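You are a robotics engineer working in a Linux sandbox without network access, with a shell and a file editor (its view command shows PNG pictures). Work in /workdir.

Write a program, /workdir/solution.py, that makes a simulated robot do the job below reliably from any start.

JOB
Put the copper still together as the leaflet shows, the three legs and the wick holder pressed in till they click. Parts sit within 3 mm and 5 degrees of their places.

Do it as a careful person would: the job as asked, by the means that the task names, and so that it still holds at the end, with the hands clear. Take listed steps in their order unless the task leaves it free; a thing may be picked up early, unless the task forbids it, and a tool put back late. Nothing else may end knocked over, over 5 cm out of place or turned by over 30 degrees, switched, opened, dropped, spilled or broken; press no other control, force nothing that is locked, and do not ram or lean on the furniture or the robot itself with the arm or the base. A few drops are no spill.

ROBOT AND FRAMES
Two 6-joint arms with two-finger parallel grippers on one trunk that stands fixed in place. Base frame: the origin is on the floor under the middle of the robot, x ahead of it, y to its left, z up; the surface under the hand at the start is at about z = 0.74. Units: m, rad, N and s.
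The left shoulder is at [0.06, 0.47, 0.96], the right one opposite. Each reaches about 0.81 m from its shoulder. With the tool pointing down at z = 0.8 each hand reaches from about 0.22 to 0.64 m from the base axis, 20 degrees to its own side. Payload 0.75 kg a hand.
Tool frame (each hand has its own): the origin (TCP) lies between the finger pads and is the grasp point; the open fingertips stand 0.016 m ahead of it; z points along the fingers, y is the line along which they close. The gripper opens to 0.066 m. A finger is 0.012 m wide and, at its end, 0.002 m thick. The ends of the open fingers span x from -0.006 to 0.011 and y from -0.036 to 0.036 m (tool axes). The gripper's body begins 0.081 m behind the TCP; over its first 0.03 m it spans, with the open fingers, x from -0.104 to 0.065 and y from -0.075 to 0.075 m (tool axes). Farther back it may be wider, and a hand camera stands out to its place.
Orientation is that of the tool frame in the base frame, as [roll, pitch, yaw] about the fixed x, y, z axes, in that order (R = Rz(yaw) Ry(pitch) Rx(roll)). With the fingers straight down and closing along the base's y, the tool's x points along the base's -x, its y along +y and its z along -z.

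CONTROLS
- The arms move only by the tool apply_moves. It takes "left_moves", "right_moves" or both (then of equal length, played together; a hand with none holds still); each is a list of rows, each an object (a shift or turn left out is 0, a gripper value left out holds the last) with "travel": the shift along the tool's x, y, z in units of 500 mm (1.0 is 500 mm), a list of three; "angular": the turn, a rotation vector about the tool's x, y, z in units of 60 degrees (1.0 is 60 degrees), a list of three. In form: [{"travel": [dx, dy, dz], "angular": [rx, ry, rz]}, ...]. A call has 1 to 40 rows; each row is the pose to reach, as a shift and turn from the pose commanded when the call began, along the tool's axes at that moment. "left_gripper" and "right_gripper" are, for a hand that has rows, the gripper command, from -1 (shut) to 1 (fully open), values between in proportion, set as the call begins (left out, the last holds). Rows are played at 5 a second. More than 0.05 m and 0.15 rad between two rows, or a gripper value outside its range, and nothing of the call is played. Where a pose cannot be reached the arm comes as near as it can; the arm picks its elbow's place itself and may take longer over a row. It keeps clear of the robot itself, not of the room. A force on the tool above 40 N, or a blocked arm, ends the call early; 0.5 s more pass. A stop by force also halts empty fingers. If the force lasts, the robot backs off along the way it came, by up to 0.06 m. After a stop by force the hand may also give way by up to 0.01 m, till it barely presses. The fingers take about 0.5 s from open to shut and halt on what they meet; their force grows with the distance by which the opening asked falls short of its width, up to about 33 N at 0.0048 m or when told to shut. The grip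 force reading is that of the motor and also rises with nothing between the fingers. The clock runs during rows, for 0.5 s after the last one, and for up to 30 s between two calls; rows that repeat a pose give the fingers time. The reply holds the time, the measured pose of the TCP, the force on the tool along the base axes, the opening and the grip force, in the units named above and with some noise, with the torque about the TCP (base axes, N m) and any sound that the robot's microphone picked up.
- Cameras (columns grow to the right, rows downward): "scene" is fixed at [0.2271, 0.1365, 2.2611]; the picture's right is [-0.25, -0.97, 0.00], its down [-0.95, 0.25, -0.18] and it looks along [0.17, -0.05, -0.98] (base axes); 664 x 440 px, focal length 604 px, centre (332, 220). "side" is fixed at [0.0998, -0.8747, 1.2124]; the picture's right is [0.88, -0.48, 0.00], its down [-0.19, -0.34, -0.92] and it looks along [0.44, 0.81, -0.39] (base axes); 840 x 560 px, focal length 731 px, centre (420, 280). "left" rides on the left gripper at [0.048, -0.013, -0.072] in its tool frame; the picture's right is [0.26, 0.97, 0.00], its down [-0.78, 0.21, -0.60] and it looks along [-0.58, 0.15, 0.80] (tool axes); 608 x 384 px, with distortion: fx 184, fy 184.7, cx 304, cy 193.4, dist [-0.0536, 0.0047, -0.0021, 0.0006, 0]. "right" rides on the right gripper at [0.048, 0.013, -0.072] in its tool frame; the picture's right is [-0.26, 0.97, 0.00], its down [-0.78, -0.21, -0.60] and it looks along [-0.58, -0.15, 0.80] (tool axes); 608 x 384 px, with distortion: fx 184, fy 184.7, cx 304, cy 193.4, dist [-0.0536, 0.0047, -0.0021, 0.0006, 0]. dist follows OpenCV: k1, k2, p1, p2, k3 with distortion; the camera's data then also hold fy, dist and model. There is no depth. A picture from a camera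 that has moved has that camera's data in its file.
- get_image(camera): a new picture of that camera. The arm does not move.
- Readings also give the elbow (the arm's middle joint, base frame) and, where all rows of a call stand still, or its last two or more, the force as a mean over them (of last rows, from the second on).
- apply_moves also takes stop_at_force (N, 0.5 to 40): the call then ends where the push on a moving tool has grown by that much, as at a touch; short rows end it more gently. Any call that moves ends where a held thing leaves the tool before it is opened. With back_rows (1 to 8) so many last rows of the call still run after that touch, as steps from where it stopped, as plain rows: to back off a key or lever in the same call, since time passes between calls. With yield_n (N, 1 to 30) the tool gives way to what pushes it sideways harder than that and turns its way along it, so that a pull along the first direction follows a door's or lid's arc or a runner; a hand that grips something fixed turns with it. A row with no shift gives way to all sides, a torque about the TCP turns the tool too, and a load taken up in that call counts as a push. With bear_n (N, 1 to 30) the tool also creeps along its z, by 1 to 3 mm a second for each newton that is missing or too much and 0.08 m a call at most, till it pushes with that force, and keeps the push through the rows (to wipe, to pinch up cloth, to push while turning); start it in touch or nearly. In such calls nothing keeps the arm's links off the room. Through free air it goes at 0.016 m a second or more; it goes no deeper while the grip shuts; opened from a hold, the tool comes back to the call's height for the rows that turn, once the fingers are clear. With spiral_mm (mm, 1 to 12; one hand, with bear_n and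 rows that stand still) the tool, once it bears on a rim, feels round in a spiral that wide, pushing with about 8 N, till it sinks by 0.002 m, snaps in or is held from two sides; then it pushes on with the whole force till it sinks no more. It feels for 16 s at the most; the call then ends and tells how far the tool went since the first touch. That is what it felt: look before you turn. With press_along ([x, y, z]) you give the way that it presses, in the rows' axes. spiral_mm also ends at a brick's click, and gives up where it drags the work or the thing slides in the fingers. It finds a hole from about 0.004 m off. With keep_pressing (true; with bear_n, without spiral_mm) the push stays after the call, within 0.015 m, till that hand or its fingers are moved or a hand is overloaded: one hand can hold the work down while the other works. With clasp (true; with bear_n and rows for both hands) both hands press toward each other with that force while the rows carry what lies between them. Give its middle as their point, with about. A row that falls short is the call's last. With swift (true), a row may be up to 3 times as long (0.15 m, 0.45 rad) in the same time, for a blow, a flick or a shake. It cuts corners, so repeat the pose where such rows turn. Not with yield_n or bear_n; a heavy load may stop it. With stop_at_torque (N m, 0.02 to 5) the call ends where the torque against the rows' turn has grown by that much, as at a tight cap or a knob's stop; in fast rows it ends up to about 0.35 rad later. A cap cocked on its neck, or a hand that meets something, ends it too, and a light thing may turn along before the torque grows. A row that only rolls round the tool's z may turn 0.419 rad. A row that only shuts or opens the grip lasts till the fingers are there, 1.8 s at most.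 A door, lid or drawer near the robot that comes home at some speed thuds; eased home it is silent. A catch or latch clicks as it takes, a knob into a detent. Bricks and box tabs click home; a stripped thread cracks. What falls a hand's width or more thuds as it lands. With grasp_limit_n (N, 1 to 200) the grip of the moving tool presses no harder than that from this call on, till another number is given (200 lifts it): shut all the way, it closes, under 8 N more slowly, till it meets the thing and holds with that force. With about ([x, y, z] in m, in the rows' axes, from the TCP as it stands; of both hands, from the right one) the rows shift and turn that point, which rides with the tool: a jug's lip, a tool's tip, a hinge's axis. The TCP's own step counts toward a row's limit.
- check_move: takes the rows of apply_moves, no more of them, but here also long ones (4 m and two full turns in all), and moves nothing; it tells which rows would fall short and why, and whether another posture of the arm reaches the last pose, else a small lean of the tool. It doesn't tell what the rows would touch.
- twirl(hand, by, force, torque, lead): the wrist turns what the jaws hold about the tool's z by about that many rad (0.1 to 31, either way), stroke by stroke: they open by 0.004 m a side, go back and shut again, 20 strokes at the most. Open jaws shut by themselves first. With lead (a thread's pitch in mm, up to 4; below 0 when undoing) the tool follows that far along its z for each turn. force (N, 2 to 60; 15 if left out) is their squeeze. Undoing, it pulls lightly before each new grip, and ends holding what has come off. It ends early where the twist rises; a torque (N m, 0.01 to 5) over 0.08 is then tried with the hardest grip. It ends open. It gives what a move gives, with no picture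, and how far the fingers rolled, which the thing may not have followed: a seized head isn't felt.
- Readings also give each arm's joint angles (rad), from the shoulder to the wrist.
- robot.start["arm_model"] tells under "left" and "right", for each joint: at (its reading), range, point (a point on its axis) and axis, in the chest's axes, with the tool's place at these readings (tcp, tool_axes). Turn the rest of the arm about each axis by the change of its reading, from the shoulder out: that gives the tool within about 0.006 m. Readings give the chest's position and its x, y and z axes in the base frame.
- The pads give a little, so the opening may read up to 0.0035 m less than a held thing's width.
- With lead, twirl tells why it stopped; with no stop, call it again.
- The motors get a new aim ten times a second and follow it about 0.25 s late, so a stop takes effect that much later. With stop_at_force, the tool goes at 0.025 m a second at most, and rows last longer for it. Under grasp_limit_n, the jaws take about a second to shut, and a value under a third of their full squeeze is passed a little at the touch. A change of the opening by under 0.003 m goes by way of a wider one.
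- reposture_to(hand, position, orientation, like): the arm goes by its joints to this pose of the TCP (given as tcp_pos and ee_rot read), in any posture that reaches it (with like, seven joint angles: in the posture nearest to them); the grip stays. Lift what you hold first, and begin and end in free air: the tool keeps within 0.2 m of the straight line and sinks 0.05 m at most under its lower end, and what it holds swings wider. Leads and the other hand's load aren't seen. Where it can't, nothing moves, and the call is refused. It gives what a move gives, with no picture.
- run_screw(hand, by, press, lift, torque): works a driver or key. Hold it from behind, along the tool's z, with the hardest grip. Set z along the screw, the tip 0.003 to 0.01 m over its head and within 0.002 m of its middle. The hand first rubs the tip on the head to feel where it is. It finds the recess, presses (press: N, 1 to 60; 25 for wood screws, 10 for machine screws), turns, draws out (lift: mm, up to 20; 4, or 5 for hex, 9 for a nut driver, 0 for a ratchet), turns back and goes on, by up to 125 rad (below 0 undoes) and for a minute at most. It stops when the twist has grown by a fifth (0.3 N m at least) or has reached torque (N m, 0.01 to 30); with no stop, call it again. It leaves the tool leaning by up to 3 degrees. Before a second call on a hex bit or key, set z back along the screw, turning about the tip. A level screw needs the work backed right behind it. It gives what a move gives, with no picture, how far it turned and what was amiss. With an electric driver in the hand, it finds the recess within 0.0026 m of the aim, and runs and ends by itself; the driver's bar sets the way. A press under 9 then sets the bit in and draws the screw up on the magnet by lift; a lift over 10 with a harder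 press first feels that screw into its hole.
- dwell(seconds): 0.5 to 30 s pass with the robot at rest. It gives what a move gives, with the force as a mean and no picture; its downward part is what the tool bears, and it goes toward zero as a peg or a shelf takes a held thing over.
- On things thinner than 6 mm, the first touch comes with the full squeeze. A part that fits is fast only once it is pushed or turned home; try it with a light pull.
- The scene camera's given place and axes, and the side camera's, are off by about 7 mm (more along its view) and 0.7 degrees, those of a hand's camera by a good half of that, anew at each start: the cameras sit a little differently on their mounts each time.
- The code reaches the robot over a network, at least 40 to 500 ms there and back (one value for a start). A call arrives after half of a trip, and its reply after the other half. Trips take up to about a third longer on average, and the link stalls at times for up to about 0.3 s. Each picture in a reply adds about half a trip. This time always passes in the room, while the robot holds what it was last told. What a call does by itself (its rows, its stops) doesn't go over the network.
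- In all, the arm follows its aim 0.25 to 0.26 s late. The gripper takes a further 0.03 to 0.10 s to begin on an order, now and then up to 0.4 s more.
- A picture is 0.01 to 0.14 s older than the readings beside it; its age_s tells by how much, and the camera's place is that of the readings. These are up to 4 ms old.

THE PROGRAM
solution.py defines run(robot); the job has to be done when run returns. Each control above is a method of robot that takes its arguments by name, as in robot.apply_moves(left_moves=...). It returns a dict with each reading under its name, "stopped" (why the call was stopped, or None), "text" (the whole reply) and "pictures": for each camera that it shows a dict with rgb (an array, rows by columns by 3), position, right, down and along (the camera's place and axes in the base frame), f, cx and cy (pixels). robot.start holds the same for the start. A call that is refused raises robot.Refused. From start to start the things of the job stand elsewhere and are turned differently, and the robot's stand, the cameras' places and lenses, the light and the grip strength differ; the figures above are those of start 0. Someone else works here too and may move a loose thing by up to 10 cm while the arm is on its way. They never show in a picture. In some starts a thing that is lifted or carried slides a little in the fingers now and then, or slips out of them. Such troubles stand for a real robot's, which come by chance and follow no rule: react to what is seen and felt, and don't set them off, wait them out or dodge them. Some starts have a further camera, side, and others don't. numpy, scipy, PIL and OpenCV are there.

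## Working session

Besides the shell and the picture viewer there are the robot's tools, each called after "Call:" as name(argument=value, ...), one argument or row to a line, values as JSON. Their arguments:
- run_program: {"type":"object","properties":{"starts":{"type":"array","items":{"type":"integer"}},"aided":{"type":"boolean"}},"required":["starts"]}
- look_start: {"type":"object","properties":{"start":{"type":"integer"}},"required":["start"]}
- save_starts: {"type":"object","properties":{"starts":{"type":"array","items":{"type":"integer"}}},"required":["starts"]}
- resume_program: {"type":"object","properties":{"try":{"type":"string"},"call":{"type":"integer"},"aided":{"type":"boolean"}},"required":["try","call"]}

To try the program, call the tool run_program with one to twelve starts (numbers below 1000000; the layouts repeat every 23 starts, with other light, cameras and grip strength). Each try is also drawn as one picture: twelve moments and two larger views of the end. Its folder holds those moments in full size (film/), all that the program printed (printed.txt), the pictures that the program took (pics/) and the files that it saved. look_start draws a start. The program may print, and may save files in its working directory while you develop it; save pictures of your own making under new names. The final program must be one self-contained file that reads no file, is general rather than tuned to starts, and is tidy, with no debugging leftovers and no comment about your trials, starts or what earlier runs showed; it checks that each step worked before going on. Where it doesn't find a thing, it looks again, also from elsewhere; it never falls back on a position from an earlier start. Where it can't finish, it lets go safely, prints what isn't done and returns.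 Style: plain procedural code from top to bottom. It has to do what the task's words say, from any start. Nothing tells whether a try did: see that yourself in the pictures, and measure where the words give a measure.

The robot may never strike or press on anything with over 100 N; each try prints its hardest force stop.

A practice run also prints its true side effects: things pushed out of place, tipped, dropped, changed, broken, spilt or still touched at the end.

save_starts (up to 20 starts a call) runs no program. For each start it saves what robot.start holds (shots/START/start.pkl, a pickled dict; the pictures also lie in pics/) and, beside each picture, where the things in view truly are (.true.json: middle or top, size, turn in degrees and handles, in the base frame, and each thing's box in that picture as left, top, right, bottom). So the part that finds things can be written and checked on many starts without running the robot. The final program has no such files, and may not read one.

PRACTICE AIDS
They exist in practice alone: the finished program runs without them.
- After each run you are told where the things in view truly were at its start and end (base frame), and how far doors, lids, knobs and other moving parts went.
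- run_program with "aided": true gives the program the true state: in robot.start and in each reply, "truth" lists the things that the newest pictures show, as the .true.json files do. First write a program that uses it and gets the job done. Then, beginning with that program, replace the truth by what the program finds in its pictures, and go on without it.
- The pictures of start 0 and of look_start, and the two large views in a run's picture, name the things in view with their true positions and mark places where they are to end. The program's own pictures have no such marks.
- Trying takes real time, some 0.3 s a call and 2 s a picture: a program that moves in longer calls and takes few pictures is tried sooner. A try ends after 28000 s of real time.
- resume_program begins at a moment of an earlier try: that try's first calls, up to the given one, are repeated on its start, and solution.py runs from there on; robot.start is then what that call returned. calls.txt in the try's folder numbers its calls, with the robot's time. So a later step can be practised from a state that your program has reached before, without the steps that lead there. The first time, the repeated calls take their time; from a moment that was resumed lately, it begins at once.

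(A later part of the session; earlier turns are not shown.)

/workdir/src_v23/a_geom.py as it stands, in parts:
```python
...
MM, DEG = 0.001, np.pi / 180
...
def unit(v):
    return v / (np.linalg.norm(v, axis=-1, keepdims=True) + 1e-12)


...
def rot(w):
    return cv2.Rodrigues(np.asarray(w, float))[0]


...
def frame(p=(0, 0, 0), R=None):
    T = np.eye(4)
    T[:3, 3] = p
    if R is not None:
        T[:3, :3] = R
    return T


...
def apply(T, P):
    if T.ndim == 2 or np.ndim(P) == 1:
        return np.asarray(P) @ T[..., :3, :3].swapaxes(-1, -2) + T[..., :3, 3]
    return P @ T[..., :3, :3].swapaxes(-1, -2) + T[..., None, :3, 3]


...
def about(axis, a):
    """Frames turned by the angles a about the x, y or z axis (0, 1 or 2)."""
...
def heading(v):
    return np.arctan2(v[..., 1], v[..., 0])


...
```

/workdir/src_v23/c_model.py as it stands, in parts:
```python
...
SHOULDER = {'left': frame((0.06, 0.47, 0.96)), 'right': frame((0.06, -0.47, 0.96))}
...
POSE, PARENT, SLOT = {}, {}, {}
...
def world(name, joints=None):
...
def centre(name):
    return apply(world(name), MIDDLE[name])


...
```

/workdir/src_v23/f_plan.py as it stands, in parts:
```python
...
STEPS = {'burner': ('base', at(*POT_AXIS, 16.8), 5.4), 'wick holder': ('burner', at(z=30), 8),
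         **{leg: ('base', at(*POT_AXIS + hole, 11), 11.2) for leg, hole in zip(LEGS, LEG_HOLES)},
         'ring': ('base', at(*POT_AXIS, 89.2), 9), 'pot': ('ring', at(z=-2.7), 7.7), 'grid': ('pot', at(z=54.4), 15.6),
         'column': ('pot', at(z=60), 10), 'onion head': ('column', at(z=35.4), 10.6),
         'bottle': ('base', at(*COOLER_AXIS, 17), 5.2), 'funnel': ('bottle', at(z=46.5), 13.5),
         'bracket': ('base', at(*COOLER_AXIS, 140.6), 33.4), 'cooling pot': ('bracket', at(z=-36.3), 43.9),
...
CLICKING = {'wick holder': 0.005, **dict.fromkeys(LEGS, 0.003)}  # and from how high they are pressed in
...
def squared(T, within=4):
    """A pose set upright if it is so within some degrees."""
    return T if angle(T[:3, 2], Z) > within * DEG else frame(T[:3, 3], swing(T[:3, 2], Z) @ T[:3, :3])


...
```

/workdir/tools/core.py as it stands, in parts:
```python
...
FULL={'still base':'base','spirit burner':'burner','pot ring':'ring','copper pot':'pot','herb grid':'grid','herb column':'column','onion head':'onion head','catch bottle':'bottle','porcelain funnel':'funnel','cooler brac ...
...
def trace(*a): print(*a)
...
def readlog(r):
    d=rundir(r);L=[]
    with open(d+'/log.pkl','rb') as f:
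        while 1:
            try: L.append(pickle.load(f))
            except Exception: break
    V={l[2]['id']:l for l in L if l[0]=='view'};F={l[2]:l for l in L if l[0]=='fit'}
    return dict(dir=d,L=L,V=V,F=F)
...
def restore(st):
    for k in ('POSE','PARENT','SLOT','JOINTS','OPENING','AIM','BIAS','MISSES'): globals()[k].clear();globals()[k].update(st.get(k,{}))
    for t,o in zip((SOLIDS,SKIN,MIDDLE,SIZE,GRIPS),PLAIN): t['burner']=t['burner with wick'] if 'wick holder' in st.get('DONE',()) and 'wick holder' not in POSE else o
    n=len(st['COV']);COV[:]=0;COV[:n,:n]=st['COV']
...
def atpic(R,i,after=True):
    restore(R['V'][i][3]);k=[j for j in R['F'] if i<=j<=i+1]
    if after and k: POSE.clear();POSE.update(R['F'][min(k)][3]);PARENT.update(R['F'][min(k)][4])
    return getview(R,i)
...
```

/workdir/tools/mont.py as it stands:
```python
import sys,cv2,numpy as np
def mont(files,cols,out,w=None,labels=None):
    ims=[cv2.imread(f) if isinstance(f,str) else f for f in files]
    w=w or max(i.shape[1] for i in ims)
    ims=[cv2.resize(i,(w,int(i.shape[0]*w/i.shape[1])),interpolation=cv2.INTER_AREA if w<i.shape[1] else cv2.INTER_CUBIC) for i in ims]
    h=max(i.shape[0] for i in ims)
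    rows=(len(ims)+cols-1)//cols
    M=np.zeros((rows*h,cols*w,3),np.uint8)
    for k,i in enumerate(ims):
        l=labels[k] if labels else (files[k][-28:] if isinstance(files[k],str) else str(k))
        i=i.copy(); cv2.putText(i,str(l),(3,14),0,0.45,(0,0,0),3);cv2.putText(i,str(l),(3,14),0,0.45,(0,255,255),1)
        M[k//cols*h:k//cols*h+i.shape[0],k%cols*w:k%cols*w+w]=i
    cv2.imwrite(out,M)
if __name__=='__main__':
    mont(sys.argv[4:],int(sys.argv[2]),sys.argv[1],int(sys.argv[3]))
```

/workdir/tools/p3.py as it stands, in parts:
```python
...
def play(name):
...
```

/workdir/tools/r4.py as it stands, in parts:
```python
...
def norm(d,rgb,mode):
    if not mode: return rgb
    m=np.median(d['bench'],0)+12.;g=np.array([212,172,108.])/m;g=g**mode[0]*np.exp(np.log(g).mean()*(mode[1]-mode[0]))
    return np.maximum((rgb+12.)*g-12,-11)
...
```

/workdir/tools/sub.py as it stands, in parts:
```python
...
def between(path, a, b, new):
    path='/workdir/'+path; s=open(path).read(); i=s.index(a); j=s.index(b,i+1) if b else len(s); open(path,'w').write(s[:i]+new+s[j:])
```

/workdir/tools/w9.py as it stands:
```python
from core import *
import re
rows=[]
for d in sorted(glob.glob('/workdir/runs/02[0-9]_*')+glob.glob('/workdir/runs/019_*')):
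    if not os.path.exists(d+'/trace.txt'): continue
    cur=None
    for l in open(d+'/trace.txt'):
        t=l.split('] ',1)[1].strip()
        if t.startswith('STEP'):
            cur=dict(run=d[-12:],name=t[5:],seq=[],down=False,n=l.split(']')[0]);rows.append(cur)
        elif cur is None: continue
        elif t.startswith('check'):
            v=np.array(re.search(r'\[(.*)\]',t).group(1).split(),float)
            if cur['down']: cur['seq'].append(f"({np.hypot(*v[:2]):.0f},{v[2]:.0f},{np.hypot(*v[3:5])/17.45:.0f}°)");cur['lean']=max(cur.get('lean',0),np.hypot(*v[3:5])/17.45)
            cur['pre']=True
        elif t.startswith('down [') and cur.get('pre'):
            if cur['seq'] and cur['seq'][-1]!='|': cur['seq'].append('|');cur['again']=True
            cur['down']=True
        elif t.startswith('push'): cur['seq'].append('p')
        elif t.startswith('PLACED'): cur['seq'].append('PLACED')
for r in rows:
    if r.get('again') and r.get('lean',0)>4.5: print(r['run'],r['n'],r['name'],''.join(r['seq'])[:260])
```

```bash
cd /workdir/tools; export OPENBLAS_NUM_THREADS=1; cat > o1.py <<'E'
from core import *
import collections
ideal={n:np.array([-65,-4.]) for n in ('burner','wick holder','ring','pot','grid','column','onion head','thermometer')}
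ideal.update({n:np.array([80,-4.]) for n in ('bottle','funnel','cooling pot','coil')});ideal['bracket']=np.array([80,9.5]);ideal['pipe']=np.array([7.5,-4])
allo=collections.defaultdict(list)
for d in sorted(sum((glob.glob(f'/workdir/runs/{p}_*') for p in sys.argv[1:]),[])):
    R=readlog(d.split('/')[-1]);E=[l for l in R['L'] if l[0]=='end']
    if not E or len(E[0][2]['DONE'])<17: continue
    T={}
    for i in sorted(R['V'])[-5:]:
        for t in R['V'][i][4] or []: T[FULL.get(t['name'],t['name'])]=t
    b=T['base'];Rb=rot(Z*np.radians(b['yaw']))[:2,:2];s=''
    for n,p in ideal.items():
        if n in T:
            o=(np.array(T[n]['centre'][:2])-b['centre'][:2])*1000-Rb@p;allo[n].append([*o,T[n]['tilt']]);s+=f" {n[:4]} {np.hypot(*o):.1f}/{T[n]['tilt']}"
    print(d[-8:],s)
for n,o in allo.items():
    o=np.array(o);r=np.hypot(o[:,0],o[:,1]);print(n,len(o),'mean',o.mean(0),'sd',o.std(0),'max',r.max().round(1),'>2.5',(r>2.5).sum(),'>3',(r>3).sum())
E
python3 o1.py 020 021 024 025 027; grep -h FINAL ../runs/027_start124/trace.txt; grep -h PLACED ../runs/027_start124/trace.txt
```

```text
_start56  burn 1.1/0 wick 0.3/2 ring 0.3/0 pot 1.7/0 grid 2.2/0 colu 1.7/0 onio 1.2/0 ther 2.5/0 bott 1.4/0 funn 1.4/0 cool 1.2/1 coil 2.1/1 brac 0.9/1 pipe 1.4/0
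_start69  burn 0.7/0 wick 0.7/0 ring 0.8/0 pot 1.6/0 grid 2.5/0 colu 1.6/0 onio 1.4/0 ther 1.4/0 bott 0.8/0 funn 0.8/0 cool 1.8/1 coil 1.8/1 brac 0.5/1 pipe 1.7/0
_start70  burn 1.2/0 wick 0.2/1 ring 0.9/0 pot 0.9/0 grid 1.2/0 colu 0.9/0 onio 0.9/0 ther 0.8/0 bott 0.8/0 funn 1.3/0 cool 1.3/1 coil 1.9/1 brac 0.9/1 pipe 0.5/0
_start72  burn 1.1/0 wick 1.1/0 ring 1.1/0 pot 1.5/0 grid 0.2/0 colu 1.1/0 onio 1.1/0 ther 0.2/0 bott 1.2/0 funn 1.2/0 cool 1.2/1 coil 0.6/1 brac 0.8/1 pipe 0.6/0
_start75  burn 1.2/0 wick 1.2/1 ring 1.2/0 pot 0.6/0 grid 1.6/0 colu 0.6/0 onio 0.6/0 ther 1.6/0 bott 0.4/0 funn 0.7/0 cool 0.4/1 coil 0.9/1 brac 0.7/1 pipe 0.7/0
_start80  burn 1.5/0 wick 1.5/1 ring 1.5/0 pot 2.3/0 grid 2.3/0 colu 3.3/0 onio 3.3/0 ther 3.3/0 bott 0.6/0 funn 1.9/0 cool 0.6/1 coil 0.6/1 brac 0.2/1 pipe 1.7/0
_start84  burn 0.9/0 wick 0.9/0 ring 1.9/0 pot 2.1/0 grid 1.4/0 colu 2.1/0 onio 1.4/0 ther 1.9/0 bott 0.6/0 funn 1.9/0 cool 1.7/1 coil 1.4/1 brac 0.2/1 pipe 1.3/0
start100  burn 1.3/0 wick 1.3/1 ring 0.8/0 pot 1.8/0 grid 2.9/0 colu 1.8/0 onio 2.9/0 ther 2.9/0 bott 0.4/0 funn 1.4/0 cool 2.2/1 coil 2.2/1 brac 0.4/1 pipe 2.5/0
_start85  burn 1.3/0 wick 1.3/1 ring 0.9/0 pot 1.6/0 grid 2.3/0 colu 1.9/0 onio 1.9/0 ther 0.9/0 bott 0.3/0 funn 1.1/0 cool 1.8/1 coil 1.1/1 brac 0.4/1 pipe 1.4/0
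_start86  burn 0.5/0 wick 0.5/4 ring 1.3/0 pot 2.3/0 grid 2.0/0 colu 2.3/0 onio 2.3/0 ther 2.0/0 bott 0.6/0 funn 0.5/0 cool 0.6/1 coil 0.9/1 brac 1.4/1 pipe 0.2/0
_start87  burn 0.2/0 wick 0.2/0 ring 0.2/0 pot 0.2/0 grid 1.1/0 colu 0.2/0 onio 0.2/0 ther 1.3/0 bott 0.6/0 funn 1.9/0 cool 0.6/1 coil 0.4/1 brac 0.2/1 pipe 0.5/0
_start88  burn 1.0/0 wick 1.0/0 ring 1.2/0 pot 1.2/0 grid 2.4/0 colu 2.2/0 onio 2.4/0 ther 2.4/0 bott 0.4/0 funn 0.7/0 cool 1.8/1 coil 0.4/1 brac 1.1/1 pipe 1.3/0
_start90  burn 0.0/0 wick 0.0/1 ring 1.0/0 pot 1.0/0 grid 1.0/0 colu 1.5/0 onio 1.0/0 ther 2.0/0 bott 1.3/0 funn 1.1/0 cool 1.3/1 coil 1.3/1 brac 0.5/1 pipe 1.0/0
_start91  burn 0.9/0 wick 0.9/1 ring 0.9/0 pot 0.9/0 grid 0.9/0 colu 0.9/0 onio 0.9/0 ther 0.9/0 bott 1.1/0 funn 0.4/0 cool 0.6/1 coil 0.6/1 brac 1.1/1 pipe 0.4/0
start109  burn 0.7/0 wick 0.5/1 ring 1.4/0 pot 1.4/0 grid 2.8/0 colu 1.4/0 onio 1.4/0 ther 0.7/0 bott 0.9/0 funn 1.8/0 cool 1.5/1 coil 1.5/1 brac 0.6/1 pipe 0.2/0
start111  burn 0.7/0 wick 0.7/0 ring 1.1/0 pot 1.7/0 grid 1.7/0 colu 1.7/0 onio 1.3/0 ther 1.7/0 bott 0.3/0 funn 1.2/0 cool 1.2/1 coil 1.0/1 brac 0.7/1 pipe 1.6/0
start112  burn 0.6/0 wick 0.7/1 ring 0.6/0 pot 1.5/0 grid 2.0/0 colu 1.5/0 onio 1.5/0 ther 1.5/0 bott 0.6/0 funn 1.7/0 cool 1.7/1 coil 1.6/1 brac 0.4/1 pipe 1.6/0
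start113  burn 1.0/0 wick 1.0/1 ring 1.0/0 pot 2.2/0 grid 2.2/0 colu 2.2/0 onio 2.2/0 ther 2.2/0 bott 1.3/0 funn 2.2/0 cool 2.0/1 coil 2.7/1 brac 0.5/1 pipe 2.0/0
start114  burn 0.9/0 wick 0.9/1 ring 0.9/0 pot 1.4/0 grid 2.1/0 colu 2.1/0 onio 1.4/0 ther 2.1/0 bott 0.6/0 funn 0.4/0 cool 0.4/1 coil 0.6/1 brac 0.9/1 pipe 0.6/0
start127  burn 0.6/0 wick 0.8/0 ring 0.8/0 pot 1.7/0 grid 2.7/0 colu 1.7/0 onio 2.7/0 ther 2.7/0 bott 0.6/0 funn 1.9/0 cool 0.5/1 coil 1.7/1 brac 1.1/1 pipe 1.8/0
start117  burn 1.5/0 wick 0.7/0 ring 0.7/0 pot 2.1/0 grid 2.9/0 colu 1.6/0 onio 1.6/0 ther 1.6/0 bott 1.2/0 funn 0.9/0 cool 0.9/1 coil 0.2/1 brac 0.3/1 pipe 1.4/0
start119  burn 0.9/0 wick 0.9/1 ring 0.9/0 pot 0.1/0 grid 1.1/0 colu 0.1/0 onio 0.1/0 ther 0.9/0 bott 1.1/0 funn 1.8/0 cool 1.7/1 coil 1.7/1 brac 0.2/1 pipe 0.4/0
start120  burn 1.4/0 wick 1.4/0 ring 1.4/0 pot 0.5/0 grid 0.5/0 colu 0.5/0 onio 0.5/0 ther 0.7/0 bott 0.2/0 funn 1.4/0 cool 1.4/1 coil 1.1/1 brac 0.8/1 pipe 0.8/0
start121  burn 1.7/0 wick 1.7/1 ring 1.3/0 pot 1.3/0 grid 2.0/0 colu 1.3/0 onio 0.7/0 ther 0.7/0 bott 0.3/0 funn 1.3/0 cool 1.0/1 coil 1.0/1 brac 0.7/1 pipe 0.4/0
start133  burn 0.2/0 wick 0.2/0 ring 0.2/0 pot 1.1/0 grid 2.1/0 colu 1.1/0 onio 1.1/0 ther 2.1/0 bott 0.6/0 funn 2.8/0 cool 1.6/1 coil 1.9/1 brac 0.2/1 pipe 2.0/0
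start145  burn 0.9/0 wick 0.9/1 ring 1.5/0 pot 2.4/0 grid 2.4/0 colu 2.9/0 onio 3.7/0 ther 3.7/0 bott 1.1/0 funn 1.6/0 cool 1.2/1 coil 0.9/1 brac 0.5/1 pipe 2.2/0
start150  burn 0.9/0 wick 0.9/0 ring 0.5/0 pot 1.5/0 grid 1.5/0 colu 1.5/0 onio 1.6/0 ther 2.5/0 bott 1.8/0 funn 1.8/0 cool 1.8/1 coil 2.5/1 brac 1.2/1 pipe 2.0/0
start115  burn 0.5/0 wick 0.5/0 ring 1.4/0 pot 1.4/0 grid 2.4/0 colu 1.4/0 onio 0.8/0 ther 0.5/0 bott 0.8/0 funn 0.2/0 cool 1.4/1 coil 0.2/1 brac 0.5/1 pipe 0.5/0
start118  burn 1.1/0 wick 1.1/1 ring 1.5/0 pot 2.3/0 grid 2.3/0 colu 2.3/0 onio 2.3/0 ther 2.3/0 bott 0.4/0 funn 1.1/0 cool 0.6/1 coil 1.0/1 brac 0.2/1 pipe 1.7/0
start123  burn 1.6/0 wick 1.6/1 ring 0.2/0 pot 0.8/0 grid 2.0/0 colu 0.8/0 onio 0.8/0 ther 1.8/0 bott 0.8/0 funn 1.5/0 cool 1.9/1 coil 1.8/1 brac 0.7/1 pipe 1.8/0
start124  burn 1.0/0 wick 1.0/1 ring 0.6/0 pot 1.6/0 grid 3.6/0 colu 2.6/0 onio 3.6/0 ther 2.6/0 bott 0.4/0 funn 0.4/0 cool 0.4/1 coil 1.9/1 brac 0.5/1 pipe 0.5/0
start125  burn 1.1/0 wick 0.8/2 ring 1.2/0 pot 1.2/0 grid 0.3/0 colu 1.2/0 onio 1.7/0 ther 1.7/0 bott 1.4/0 funn 1.4/0 cool 1.2/1 coil 1.2/1 brac 0.9/1 pipe 1.4/0
start126  burn 1.5/0 wick 0.9/0 ring 1.5/0 pot 2.3/0 grid 2.3/0 colu 2.3/0 onio 3.3/0 ther 3.3/0 bott 1.2/0 funn 1.2/0 cool 1.6/1 coil 1.1/1 brac 0.2/1 pipe 2.4/0
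start128  burn 1.4/0 wick 1.4/0 ring 0.0/0 pot 1.0/0 grid 2.0/0 colu 1.0/0 onio 1.0/0 ther 2.2/0 bott 1.4/0 funn 1.4/0 cool 1.4/1 coil 1.4/1 brac 1.1/1 pipe 1.1/0
start129  burn 0.2/0 wick 0.2/2 ring 0.9/0 pot 0.9/0 grid 0.9/0 colu 1.9/0 onio 1.9/0 ther 1.9/0 bott 0.3/0 funn 1.7/0 cool 0.8/1 coil 0.3/1 brac 0.7/1 pipe 0.7/0
burner 35 mean [0.02 0.09 0.  ] sd [0.74 0.71 0.  ] max 1.7 >2.5 0 >3 0
wick holder 35 mean [0.08 0.06 0.77] sd [0.67 0.66 0.83] max 1.7 >2.5 0 >3 0
ring 35 mean [ 0.65 -0.14  0.  ] sd [0.58 0.57 0.  ] max 1.9 >2.5 0 >3 0
pot 35 mean [ 1.13 -0.28  0.  ] sd [0.81 0.63 0.  ] max 2.4 >2.5 0 >3 0
grid 35 mean [ 1.45 -0.31  0.  ] sd [1.08 0.89 0.  ] max 3.6 >2.5 5 >3 1
column 35 mean [ 1.3 -0.2  0. ] sd [0.85 0.74 0.  ] max 3.3 >2.5 3 >3 1
onion head 35 mean [ 1.36 -0.11  0.  ] sd [1.05 0.74 0.  ] max 3.7 >2.5 6 >3 4
thermometer 35 mean [ 1.48 -0.14  0.  ] sd [1.1  0.78 0.  ] max 3.7 >2.5 8 >3 3
bottle 35 mean [0.09 0.17 0.  ] sd [0.55 0.68 0.  ] max 1.8 >2.5 0 >3 0
funnel 35 mean [0.35 0.2  0.  ] sd [1.05 0.9  0.  ] max 2.8 >2.5 1 >3 0
cooling pot 35 mean [0.75 0.46 1.  ] sd [0.72 0.7  0.  ] max 2.2 >2.5 0 >3 0
coil 35 mean [0.52 0.46 1.  ] sd [0.89 0.83 0.  ] max 2.7 >2.5 2 >3 0
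bracket 35 mean [0.02 0.02 1.  ] sd [0.47 0.54 0.  ] max 1.4 >2.5 0 >3 0
pipe 35 mean [0.84 0.   0.  ] sd [0.81 0.73 0.  ] max 2.5 >2.5 1 >3 0
[725 p314 1440s] FINAL burner [ 1.6 -0.3  0.4] 0 0.46
[725 p314 1440s] FINAL wick holder False 0 0.38
[725 p314 1440s] FINAL first leg [0.7 0.5 0.2] 0 0.58
[725 p314 1440s] FINAL second leg [ 0.9 -0.2  0.4] 0 0.68
[725 p314 1440s] FINAL third leg [ 0.8 -0.2  0.5] 0 0.52
[725 p314 1440s] FINAL ring [0.6 0.3 0.4] 0 0.48
[725 p314 1440s] FINAL pot [ 1.  -0.2  0.1] 0 0.62
[725 p314 1440s] FINAL grid [1.3 0.1 0.4] 0 0.61
[725 p314 1440s] FINAL column [1.  0.8 0.3] 0 0.54
[725 p314 1440s] FINAL onion head [ 0.2 -0.1  0.9] 0 0.45
[725 p314 1440s] FINAL bottle [ 0.8 -0.   0.8] 0 0.45
[725 p314 1440s] FINAL funnel [ 0.4 -0.6  0.5] 0 0.51
[725 p314 1440s] FINAL bracket [0.2 0.6 0.9] 0 0.63
[725 p314 1440s] FINAL cooling pot [ 0.4 -0.4  0.9] 0 0.53
[725 p314 1440s] FINAL coil [4.  0.  2.1] 0 0.42
[725 p314 1440s] FINAL pipe [0.4 0.5 0.8] 0 0.65
[725 p314 1440s] FINAL thermometer [0.7 0.6 2.2] 0 0.64
[83 p36 218s] PLACED burner 1.26 2.34 5.48 [-64.7  -2.8  19.1] [-64.7  -2.8  19.1]
[113 p50 275s] PLACED burner 0.85 0.11 0.61 [-65.8  -4.2  16.9] [-65.8  -4.2  16.9]
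[156 p72 352s] PLACED burner 1.67 -0.03 0.45 [-66.   -5.3  16.8] [-66.   -5.3  16.8]
[196 p90 426s] PLACED first leg 0.28 -0.04 0.07 [-65.2  40.2  11. ] [-65.2  40.2  11. ]
[232 p106 489s] PLACED second leg 0.73 -0.12 0.21 [-103.8  -25.9   10.9] [-103.8  -25.9   10.9]
[269 p122 555s] PLACED third leg 0.55 0.24 0.25 [-27.4 -26.2  11.2] [-27.4 -26.2  11.2]
[307 p140 622s] PLACED ring 0.53 0.43 0.54 [-64.9  -3.8  89.2] [-64.9  -3.8  89.2]
[344 p157 688s] PLACED pot 0.47 -0.27 0.44 [-65.   -3.1  86.1] [-0.3 -0.3 -3. ]
[389 p175 766s] PLACED grid 1.43 0.21 0.4 [-65.3  -1.5 141.1] [ 1.4 -0.2 54.6]
[418 p187 825s] PLACED column 0.77 1.5 0.21 [-65.5  -2.5 148. ] [ 0.6  0.5 61.5]
[460 p207 896s] PLACED onion head 0.61 0.64 0.16 [-65.5  -1.7 183.2] [ 0.6  0.1 36. ]
[496 p223 969s] PLACED bottle 0.68 0.92 1.04 [80.2 -3.3 17.9] [80.2 -3.3 17.9]
[525 p235 1029s] PLACED funnel 1.23 -0.38 0.81 [80.6 -2.7 63.5] [ 0.5 -1.1 46.1]
[562 p249 1102s] PLACED bracket 0.24 0.87 0.67 [ 80.1  -3.8 140.9] [ 80.1  -3.8 140.9]
[606 p267 1184s] PLACED cooling pot 0.17 -0.1 0.44 [ 79.7  -3.5 104.5] [  0.1  -0.1 -36.4]
[647 p281 1265s] PLACED coil 2.11 -0.24 2.18 [ 81.8  -3.9 118.8] [-0.3 -2.1 14.2]
[683 p297 1337s] PLACED pipe 1.69 0.61 0.81 [  7.3  -4.9 197.6] [37.6 62.5 81.3]
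[714 p310 1404s] PLACED thermometer 0.58 0.34 2.11 [-65.4  -1.6 254.4] [-73.1   0.   56.4]
```

View /workdir/runs/027_start124/film.png

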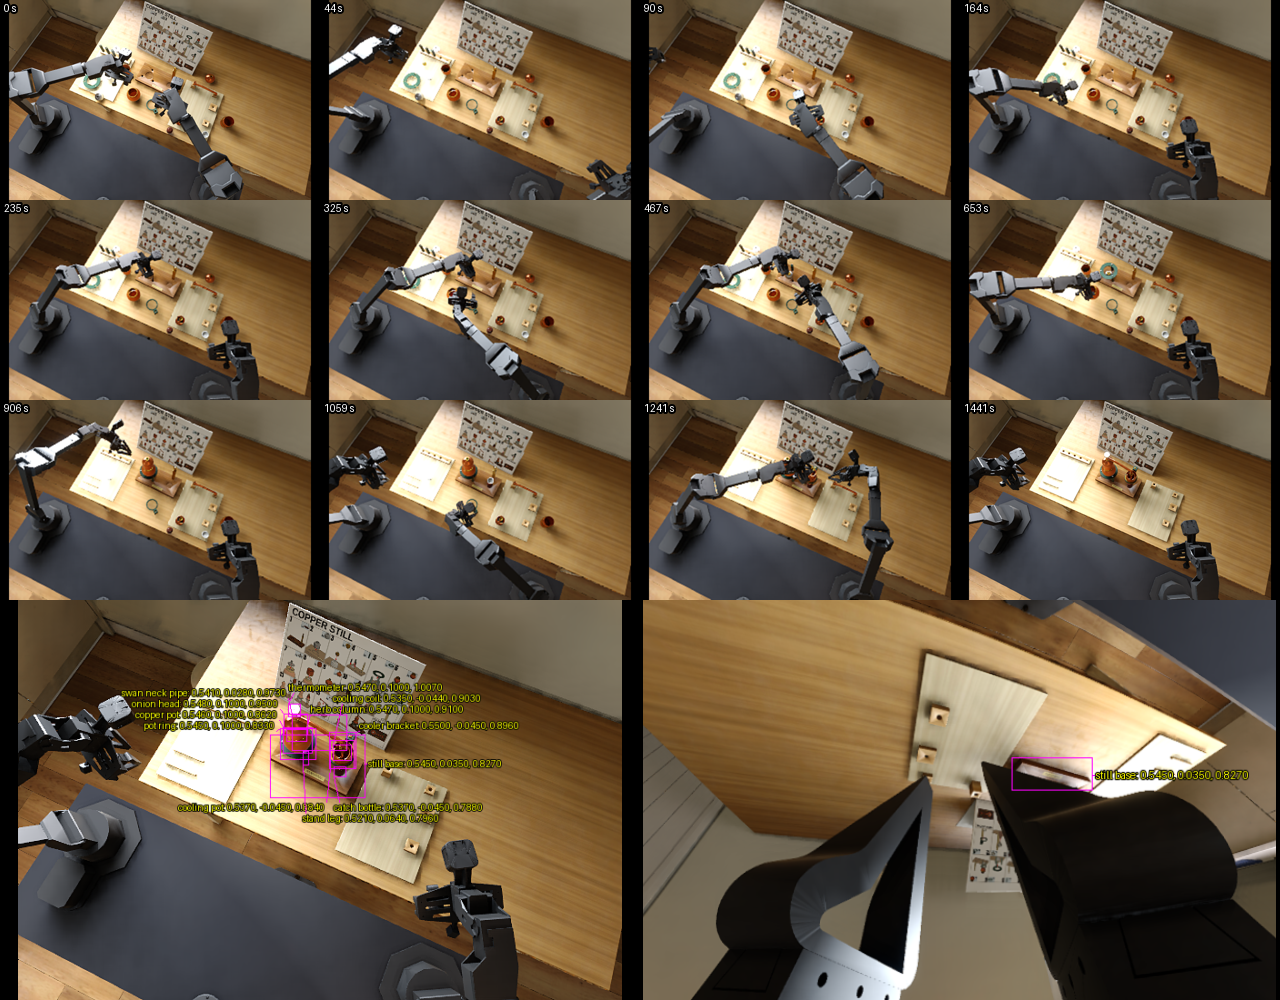

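```bash
cd /workdir/tools; export OPENBLAS_NUM_THREADS=1; cat > o2.py <<'E'
from core import *
import collections,re
ideal={n:np.array([-65,-4.,0]) for n in ('burner','ring','pot','grid','column','onion head','thermometer')}
ideal.update({n:np.array([80,-4.,0]) for n in ('bottle','funnel','cooling pot','coil')})
A=collections.defaultdict(list);B=collections.defaultdict(list)
def off(n): return (centre(n)-apply(world('base'),ideal[n]*MM))[:2]*1000
for d in sorted(sum((glob.glob(f'/workdir/runs/{p}_*') for p in sys.argv[1:]),[])):
    R=readlog(d.split('/')[-1]);E=[l for l in R['L'] if l[0]=='end']
    if not E or len(E[0][2]['DONE'])<17: continue
    lines=open(d+'/trace.txt').read().split('\n');checks=[];pre=None;lastdown=None
    for l in lines:
        if not l: continue
        m=re.match(r'\[(\d+) p(\d+) (\d+)s\] (\w+) ?(.*)',l)
        if not m: continue
        p=int(m[2])
        if m[4]=='STEP': name=m[5];checks=[]
        if m[4]=='check': checks.append(p)
        if m[4]=='down' and checks: pre=checks[-1]
        if m[4]=='PLACED' and name in ideal and len(checks)>2:
            row=[]
            for q in (pre,checks[-2],checks[-1]):
                atpic(R,q)
                if q==pre: hand=PARENT[name];u=unit((centre(name)-SHOULDER[hand][:3,3])*[1,1,0])[:2];M=np.array([u,[-u[1],u[0]]])
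                s=STEPS[name][0];s='onion head' if s=='pipe' else 'cooling pot' if 0 else s
                so=off(s) if s in ideal else np.zeros(2)
                row+=[*(M@(off(name)-so)),*(M@so)]
            A[name].append(row+[*u])
    T={}
    for i in sorted(R['V'])[-5:]:
        for t in R['V'][i][4] or []: T[FULL.get(t['name'],t['name'])]=t
    b=T['base'];Rb=rot(Z*np.radians(b['yaw']))[:2,:2];restore(E[0][2])
    for n,p in ideal.items():
        if n in T: o=(np.array(T[n]['centre'][:2])-b['centre'][:2])*1000-Rb@p[:2];B[n].append([*o,*off(n),*(o-off(n)),*(Rb.T@o)])
print('outward/across of part on support, support on base: before lowering | held down | let go')
for n,o in A.items(): o=np.array(o);print(f'{n:12}',len(o),o.mean(0)[:4],o.mean(0)[4:8],o.mean(0)[8:12],'sd',o.std(0)[[0,1,4,5,8,9]],o.mean(0)[12:])
print('truth | model | truth-model | truth in base frame')
for n,o in B.items(): o=np.array(o);print(f'{n:12}',len(o),o.mean(0),'sd',o.std(0))
E
python3 o2.py 020 021 024 025 027
```

```text
outward/across of part on support, support on base: before lowering | held down | let go
burner       38 [-0.06 -0.01  0.    0.  ] [0.11 0.01 0.   0.  ] [0.13 0.03 0.   0.  ] sd [0.57 0.67 0.54 0.36 0.53 0.36] [ 0.74 -0.66]
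ring         35 [0.21 0.11 0.   0.  ] [0.24 0.09 0.   0.  ] [0.31 0.12 0.   0.  ] sd [0.68 0.6  0.47 0.35 0.48 0.35] [ 0.73 -0.67]
pot          35 [0.19 0.08 0.25 0.19] [0.09 0.02 0.4  0.22] [-0.01  0.15  0.41  0.25] sd [0.61 0.63 0.5  0.33 0.51 0.39] [ 0.73 -0.58]
grid         35 [ 0.06 -0.06  0.31  0.53] [0.44 0.02 0.41 0.5 ] [0.48 0.14 0.39 0.52] sd [0.67 0.59 0.56 0.46 0.58 0.55] [ 0.73 -0.67]
column       35 [0.16 0.11 0.34 0.43] [ 0.36 -0.03  0.49  0.44] [ 0.35 -0.06  0.46  0.44] sd [0.57 0.56 0.39 0.2  0.43 0.31] [ 0.73 -0.67]
onion head   35 [ 0.14 -0.04  0.5  -0.56] [-0.03  0.08  0.59 -0.55] [ 0.14  0.03  0.49 -0.5 ] sd [0.64 0.71 0.51 0.33 0.55 0.48] [0.67 0.33]
bottle       35 [ 0.11 -0.    0.    0.  ] [0.56 0.05 0.   0.  ] [ 0.46 -0.02  0.    0.  ] sd [0.61 0.61 0.8  0.41 0.74 0.5 ] [0.71 0.54]
funnel       35 [-0.18 -0.09  0.43 -0.02] [-0.02 -0.06  0.56 -0.07] [ 0.04 -0.12  0.54 -0.03] sd [0.59 0.66 0.94 0.44 0.94 0.63] [0.71 0.66]
cooling pot  35 [ 0.62 -0.44  0.    0.  ] [ 0.86 -0.25  0.    0.  ] [ 0.74 -0.21  0.    0.  ] sd [0.79 0.85 0.71 0.63 0.51 0.62] [0.71 0.7 ]
coil         35 [ 0.37 -0.03  0.77 -0.24] [ 0.72  0.07  0.9  -0.24] [ 0.13  0.44  0.95 -0.24] sd [0.5  0.68 0.65 0.41 0.87 0.8 ] [0.71 0.62]
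thermometer  35 [ 0.01 -0.01  0.89  0.63] [0.15 0.06 0.89 0.63] [-0.09  0.32  0.89  0.64] sd [0.79 0.79 0.67 0.74 0.56 0.7 ] [ 0.73 -0.67]
truth | model | truth-model | truth in base frame
burner       35 [ 0.02  0.09 -0.26  0.14  0.28 -0.05  0.01  0.23] sd [0.74 0.71 0.5  0.42 0.57 0.57 0.69 0.74]
ring         35 [ 0.65 -0.14  0.49 -0.02  0.16 -0.13  0.34  0.43] sd [0.58 0.57 0.37 0.41 0.53 0.45 0.62 0.65]
pot          35 [ 1.13 -0.28  0.82 -0.16  0.31 -0.12  0.61  0.63] sd [0.81 0.63 0.66 0.69 0.44 0.47 0.7  1.08]
grid         35 [ 1.45 -0.31  1.11 -0.21  0.34 -0.1   0.7   0.83] sd [1.08 0.89 0.93 0.86 0.72 0.53 0.91 1.47]
column       35 [ 1.3  -0.2   1.09 -0.11  0.21 -0.09  0.53  0.78] sd [0.85 0.74 0.87 0.79 0.53 0.52 0.81 1.21]
onion head   35 [ 1.36 -0.11  1.14 -0.    0.22 -0.11  0.47  0.7 ] sd [1.05 0.74 0.93 0.69 0.56 0.45 0.95 1.37]
thermometer  35 [ 1.48 -0.14  1.25  0.02  0.22 -0.17  0.5   0.64] sd [1.1  0.78 0.98 0.77 0.54 0.49 1.02 1.53]
bottle       35 [ 0.09  0.17  0.52  0.37 -0.42 -0.2  -0.13  0.06] sd [0.55 0.68 0.66 0.51 0.68 0.67 0.58 0.67]
funnel       35 [ 0.35  0.2   0.46  0.2  -0.11  0.   -0.31  0.26] sd [1.05 0.9  1.   0.82 0.49 0.47 0.93 1.03]
cooling pot  35 [ 0.75  0.46  0.89  0.29 -0.13  0.17  0.03  0.96] sd [0.72 0.7  0.52 0.59 0.58 0.53 0.71 0.59]
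coil         35 [ 0.52  0.46  0.64  1.13 -0.12 -0.67  0.19  0.52] sd [0.89 0.83 1.18 1.24 0.96 1.04 0.89 0.93]
```

```bash
cd /workdir/tools; export OPENBLAS_NUM_THREADS=1; cat > e3.py <<'E'
from sub import *
between('src/f_plan.py','def seat(name):',None,'''def nominal(name):
    """Where a part would be if no joint below it had any play."""
    return world('base') if name == 'base' else nominal(STEPS[name][0]) @ STEPS[name][1]


def seat(name):
    """Where a part belongs, on its support as that stands now. A loose part sits a little toward its nominal place,
    so that the play doesn't add up. The pipe spans from the onion head to the coil."""
    support, place, _ = STEPS[name]
    if name == 'pipe':
        head, coil = apply(world('onion head'), Z * 0.053), apply(world('coil'), Z * 0.088)
        return frame((head + coil) / 2 - Z * 0.0234) @ about(2, heading(coil - head))
    T = squared(world(support) @ place, 90)
    pull = (nominal(name) - T)[:3, 3] * [1, 1, 0] * (name not in CLICKING)
    return frame(pull / max(1, np.linalg.norm(pull) / 0.0008)) @ T
''')
E
python3 e3.py; cd ..; for r in runs/027_*; do echo $r snap $(grep -c snap $r/trace.txt) pop $(grep -c "pop" $r/trace.txt) steps $(grep -c STEP $r/trace.txt) drift $(grep -c drift $r/trace.txt) review $(grep -c review $r/trace.txt) err $(grep -c ERROR $r/trace.txt); grep -h REPLY $r/trace.txt | grep -v snap | cut -c1-150 | head -5; done; grep -h -B1 -A1 drift runs/027_*/trace.txt | cut -c1-75 | head -70; cd tools; python3 w9.py | grep 027_
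```

```text
runs/027_start115 snap 4 pop 0 steps 18 drift 0 review 0 err 0
[464 p204 889s] REPLY ['stopped in row 1 (right hand): the held thing left the tool; the commanded pose is now the measured one']
runs/027_start118 snap 4 pop 0 steps 17 drift 0 review 0 err 0
runs/027_start123 snap 4 pop 0 steps 17 drift 0 review 0 err 0
runs/027_start124 snap 4 pop 0 steps 18 drift 4 review 0 err 0
runs/027_start125 snap 4 pop 0 steps 18 drift 3 review 1 err 0
runs/027_start126 snap 4 pop 0 steps 19 drift 0 review 0 err 0
[292 p130 513s] REPLY ['stopped in row 9 (left hand): the held thing left the tool; the commanded pose is now the measured one']
[516 p222 883s] REPLY ['stopped in row 9 (right hand): the held thing left the tool; the commanded pose is now the measured one']
runs/027_start128 snap 4 pop 0 steps 20 drift 6 review 2 err 0
runs/027_start129 snap 4 pop 0 steps 19 drift 1 review 0 err 0
[65 p30 195s] down [-3.3 -1.3  9.1  0.3  8.6 -0. ] [ -3.9  17.4  26.8   6.9
[66 p30 197s] drift [-3.1 -0.6 11.   0.   6.9 -0. ]
[67 p30 198s] drift [-0.4 -0.3 13.   1.3  2.1  0. ]
[68 p30 200s] down [-1.6  1.  10.3  1.7  4.   0. ] [ -0.3  25.7  13.7   6.5
[69 p30 202s] down [-1.9  1.4  7.   2.4  8.6 -0. ] [ 3.2 30.3  3.3  6.4 -0.
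[70 p30 203s] drift [-0.7  0.2  7.6 -1.  -0.3 -0. ]
[71 p30 205s] down [-1.  -0.4  4.5 -0.3  4.2 -0. ] [ 1.  29.1  5.9  3.3 -4.
--
[374 p171 744s] down [ 2.1  0.9 19.5  4.2 -9.7 -0. ] [  0.5 -18.4  19.8  -1
[375 p171 745s] drift [ 1.5  0.3 23.1  3.1 -6.7 -0. ]
[376 p171 747s] down [ 0.2 -0.1 13.  -3.7  0.2 -0. ] [ 0.1 17.6  3.3  4.   
--
[590 p255 981s] down [ 2.4  0.6 49.5 -1.4 -7.9  0. ] [ -3.  -24.5  31.4   5
[591 p255 983s] drift [ 1.4 -0.3 52.   0.4 -4.5 -0. ]
[592 p255 984s] down [ 1.6  0.1 49.   1.5 -6.1 -0. ] [  1.2 -19.6  15.    4
--
[644 p279 1060s] check 0.44 0.54 0.52 [ -1.6  -2.   69.1 -10.4   0.3   0. ]
[645 p279 1061s] drift [-0.6  2.  70.8  6.   2.7  0. ]
[646 p279 1062s] drift [ 0.3  0.6 70.3  1.4  0.1  0. ]
[647 p279 1064s] down [-0.4  1.6 68.8  5.1  2.5  0. ] [  2.  -13.3  23.5  -
--
[170 p69 411s] down [ 2.  -1.  12.1 -6.5 -7.3  0. ] [ 0.5 26.4  0.   4.3  2
[171 p69 412s] drift [-0.8  0.  11.9 -6.1 -0.9  0. ]
[172 p69 414s] down [ 0.8  0.5  5.9 -1.6 -5.5  0. ] [ -2.1  25.5 -10.3   7.
--
[210 p85 471s] down [ 2.1  0.1 11.6 -5.2 -3.6  0. ] [-4.9 25.9 -3.4  3.3 -0
[211 p85 472s] drift [ 2.2  0.7 11.9 -1.4 -3.7 -0. ]
[212 p85 474s] drift [ 0.4  1.3 12.1  0.9  4.4 -0. ]
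[213 p85 475s] down [0.1 1.4 7.9 2.  2.4 0. ] [ -3.9  27.7   5.9   6.1 -12.
--
[450 p191 825s] down [ 1.4 -2.1 13.7 -4.4 -1.6 -0. ] [  1.6 -28.5  14.9 -10
[451 p191 826s] drift [ 1.  -1.1 13.9 -5.  -0.6  0. ]
[452 p191 827s] down [  1.2  -1.8   9.7 -10.6  -6.1  -0. ] [ 0.  23.5  6.  
--
[472 p203 840s] check 0.58 0.54 0.65 [ 0.7 -0.9 17.2  0.4  2.1  0. ]
[473 p203 842s] drift [-0.7 -1.4 19.3 -2.8 -0.2 -0. ]
[474 p203 844s] down [-0.4 -0.2 13.2 -2.1  0.7  0. ] [ 2.8 19.5  5.1 -1.9 -
--
[574 p245 1004s] down [-2.4  2.5 38.8 13.2 10.5 -5.7] [  0.3  -2.5  31.   -
[575 p245 1006s] drift [ 0.4 -0.5 36.5 -3.9 -6.1 -2. ]
[576 p245 1007s] down [-0.9  2.5 32.3  4.4  0.9 -1.7] [ -0.4  14.2  28.4  -
--
[635 p263 1237s] down [-2.  -0.8 10.2 -6.3  4.9  1. ] [  4.2  18.6  14.  -1
[636 p263 1238s] drift [-0.4  0.7  8.5  3.3 -1.3  2.3]
[637 p263 1240s] down [-1.7 -1.1  6.8 -4.6  7.8  1.6] [ 2.4 22.  13.7 -8.2 
```

```bash
cd /workdir; grep -h -E "STEP|plan|review|examine|recognise|PLACED|askew|no room" runs/027_start128/trace.txt | cut -c1-130 | tail -62; echo; grep -h -B12 -A6 "review" runs/027_start125/trace.txt | cut -c1-130
```

```text
[78 p34 202s] STEP wick holder
[78 p34 202s] plan wick holder left -15.52 False
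[93 p39 251s] STEP wick holder
[93 p39 251s] plan wick holder left -inf False
[93 p39 251s] plan column left -5.2 [  0.    0.  100.   37.1   4.8  74. ]
[97 p40 264s] review column 2
[104 p43 282s] examine column 13.7 [565.5 356.1 794.1] 1
[110 p46 295s] recognise column 63 0.61
[110 p46 295s] review wick holder 3
[116 p49 314s] examine wick holder 2.75 [698.5 281.7 741. ] 1
[122 p52 329s] recognise wick holder 26 0.45
[122 p52 329s] STEP wick holder
[122 p52 329s] plan wick holder left -inf False
[122 p52 329s] plan first leg left -8.9 [  0.    0.  100.   37.1   4.8  74. ]
[148 p60 376s] STEP wick holder
[148 p60 376s] plan wick holder left -7.09 False
[188 p77 427s] PLACED burner 0.82 -0.14 0.14 [-65.8  -4.2  16.7] [-65.8  -4.2  16.7]
[190 p77 432s] STEP first leg
[190 p77 432s] plan first leg left -1.73 False
[225 p91 485s] PLACED first leg 0.08 0.16 0.25 [-65.   39.9  11.2] [-65.   39.9  11.2]
[225 p91 485s] STEP second leg
[225 p91 485s] plan second leg left -1.55 False
[265 p109 538s] PLACED second leg 0.46 -0.03 0.05 [-103.6  -26.    11. ] [-103.6  -26.    11. ]
[265 p109 538s] STEP third leg
[265 p109 538s] plan third leg left -1.88 False
[303 p127 589s] PLACED third leg 0.16 -0.12 0.25 [-27.  -25.9  10.9] [-27.  -25.9  10.9]
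[303 p127 589s] STEP ring
[303 p127 589s] plan ring left -3.63 False
[334 p141 636s] PLACED ring 0.54 -0.03 0.16 [-64.6  -3.8  89.1] [-64.6  -3.8  89.1]
[334 p141 636s] STEP pot
[334 p141 636s] plan pot left -0.78 False
[367 p156 687s] PLACED pot 0.32 -0.04 0.15 [-64.7  -3.2  86.3] [ 0.2  0.2 -2.7]
[367 p156 687s] STEP grid
[367 p156 687s] plan grid left -3.33 False
[401 p171 736s] PLACED grid 1.35 -0.36 0.56 [-64.8  -3.1 140.8] [ 1.3 -0.3 54. ]
[401 p171 736s] STEP column
[401 p171 736s] plan column left -1.66 False
[433 p185 784s] PLACED column 0.21 1.14 0.26 [-64.7  -3.3 147.8] [ 0.1  0.2 61.1]
[433 p185 784s] STEP onion head
[433 p185 784s] plan onion head right -3.75 False
[486 p207 855s] PLACED onion head 0.78 0.07 0.71 [-64.9  -2.  182.9] [ 0.7  0.3 35.5]
[486 p207 855s] STEP bottle
[486 p207 855s] plan bottle right -1.98 False
[515 p219 903s] PLACED bottle 1.05 0.14 1.0 [79.1 -4.5 17.1] [79.1 -4.5 17.1]
[515 p219 903s] STEP funnel
[515 p219 903s] plan funnel right -2.02 False
[547 p233 953s] PLACED funnel 0.83 0.1 0.68 [78.9 -3.3 63.2] [ 0.6  0.6 46.6]
[547 p233 953s] STEP bracket
[547 p233 953s] plan bracket right -5.03 False
[624 p269 1045s] PLACED bracket 0.82 0.48 0.45 [ 80.6  -4.3 141.2] [ 80.6  -4.3 141.2]
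[624 p269 1045s] STEP cooling pot
[624 p269 1045s] plan cooling pot right -1.39 False
[664 p285 1103s] PLACED cooling pot 1.0 -0.5 0.61 [ 81.   -3.1 104. ] [  0.8   0.6 -36.8]
[664 p285 1103s] STEP coil
[664 p285 1103s] plan coil right -2.56 False
[708 p303 1166s] PLACED coil 2.95 -0.31 1.98 [ 77.   -3.2 118.2] [ 0.  -3.  14.1]
[708 p303 1166s] STEP pipe
[708 p303 1166s] plan pipe right -2.79 False
[740 p317 1212s] PLACED pipe 1.1 0.54 0.94 [  6.8  -3.3 197.3] [-46.   56.9  76.7]
[740 p317 1212s] STEP thermometer
[740 p317 1212s] plan thermometer left -2.6 False
[772 p331 1261s] PLACED thermometer 0.98 0.14 2.32 [-66.2  -2.4 254.5] [-73.5   0.1  56.2]

[728 p313 1182s] check 0.56 0.46 0.69 [ 2.2  2.4 32.1 38.7 35.7 -0. ]
[731 p315 1187s] check 0.56 0.45 0.69 [ 0.3 -1.7 20.  -1.4 -2.1 -0. ]
[734 p317 1189s] check 0.59 0.46 0.69 [-0.1  0.4 19.4 -5.8 -2.4  0. ]
[735 p317 1191s] down [ 0.   0.8 13.4  2.2 -2.2 -0. ] [-2.5 -5.4  5.1  0.3 -3.4 -1.7] [3.8, -6.4, 1.7]
[736 p317 1193s] down [-0.  -0.9  9.3 -3.7 -1.8 -0. ] [ -0.8 -17.9  13.1   1.2 -10.2  -1.5] [7.4, -11.1, 4.0]
[737 p317 1194s] down [-0.1 -0.7  4.9 -2.1 -3.9 -0. ] [  1.3 -13.5   7.2   4.2  -5.    1.1] [6.2, -11.9, 4.6]
[738 p317 1196s] down [ 0.2 -0.5  2.4 -2.2 -5.  -0. ] [  1.6  22.9  14.2   3.6 -10.2   0.5] [-0.1, -1.4, 6.1]
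[739 p317 1197s] down [ 0.9 -0.6  1.1 -0.6 -9.1 -0. ] [ 1.5 24.   7.2  1.6 -0.2  0.5] [-1.4, 1.0, 7.9]
[740 p317 1198s] down [ 0.7 -0.4  1.1  1.3 -9.4  0. ] [ 3.2 25.2  3.3 -3.1  7.3  1.1] [-1.7, 1.8, 6.4]
[742 p319 1198s] check 0.56 0.42 0.69 [  0.1  -0.4   0.7   9.6 -21.8  -0. ]
[747 p321 1204s] check 0.59 0.45 0.7 [-0.4  0.1  0.3  9.5 12.5 -0. ]
[747 p321 1204s] PLACED thermometer 0.38 0.33 0.9 [-63.6  -5.3 254.4] [-72.6   0.4  56.4]
[747 p321 1204s] review coil 2
[759 p326 1237s] FINAL burner [1.1 0.4 0.8] 0 0.44
[759 p326 1237s] FINAL wick holder False 0 0.44
[759 p326 1237s] FINAL first leg [0.5 0.  0.3] 0 0.59
[759 p326 1237s] FINAL second leg [ 0.2 -0.2  0.1] 0 0.6
[759 p326 1237s] FINAL third leg [ 0.  -0.1  0.3] 0 0.6
[759 p326 1237s] FINAL ring [ 0.6 -0.1  0.2] 0 0.72
```

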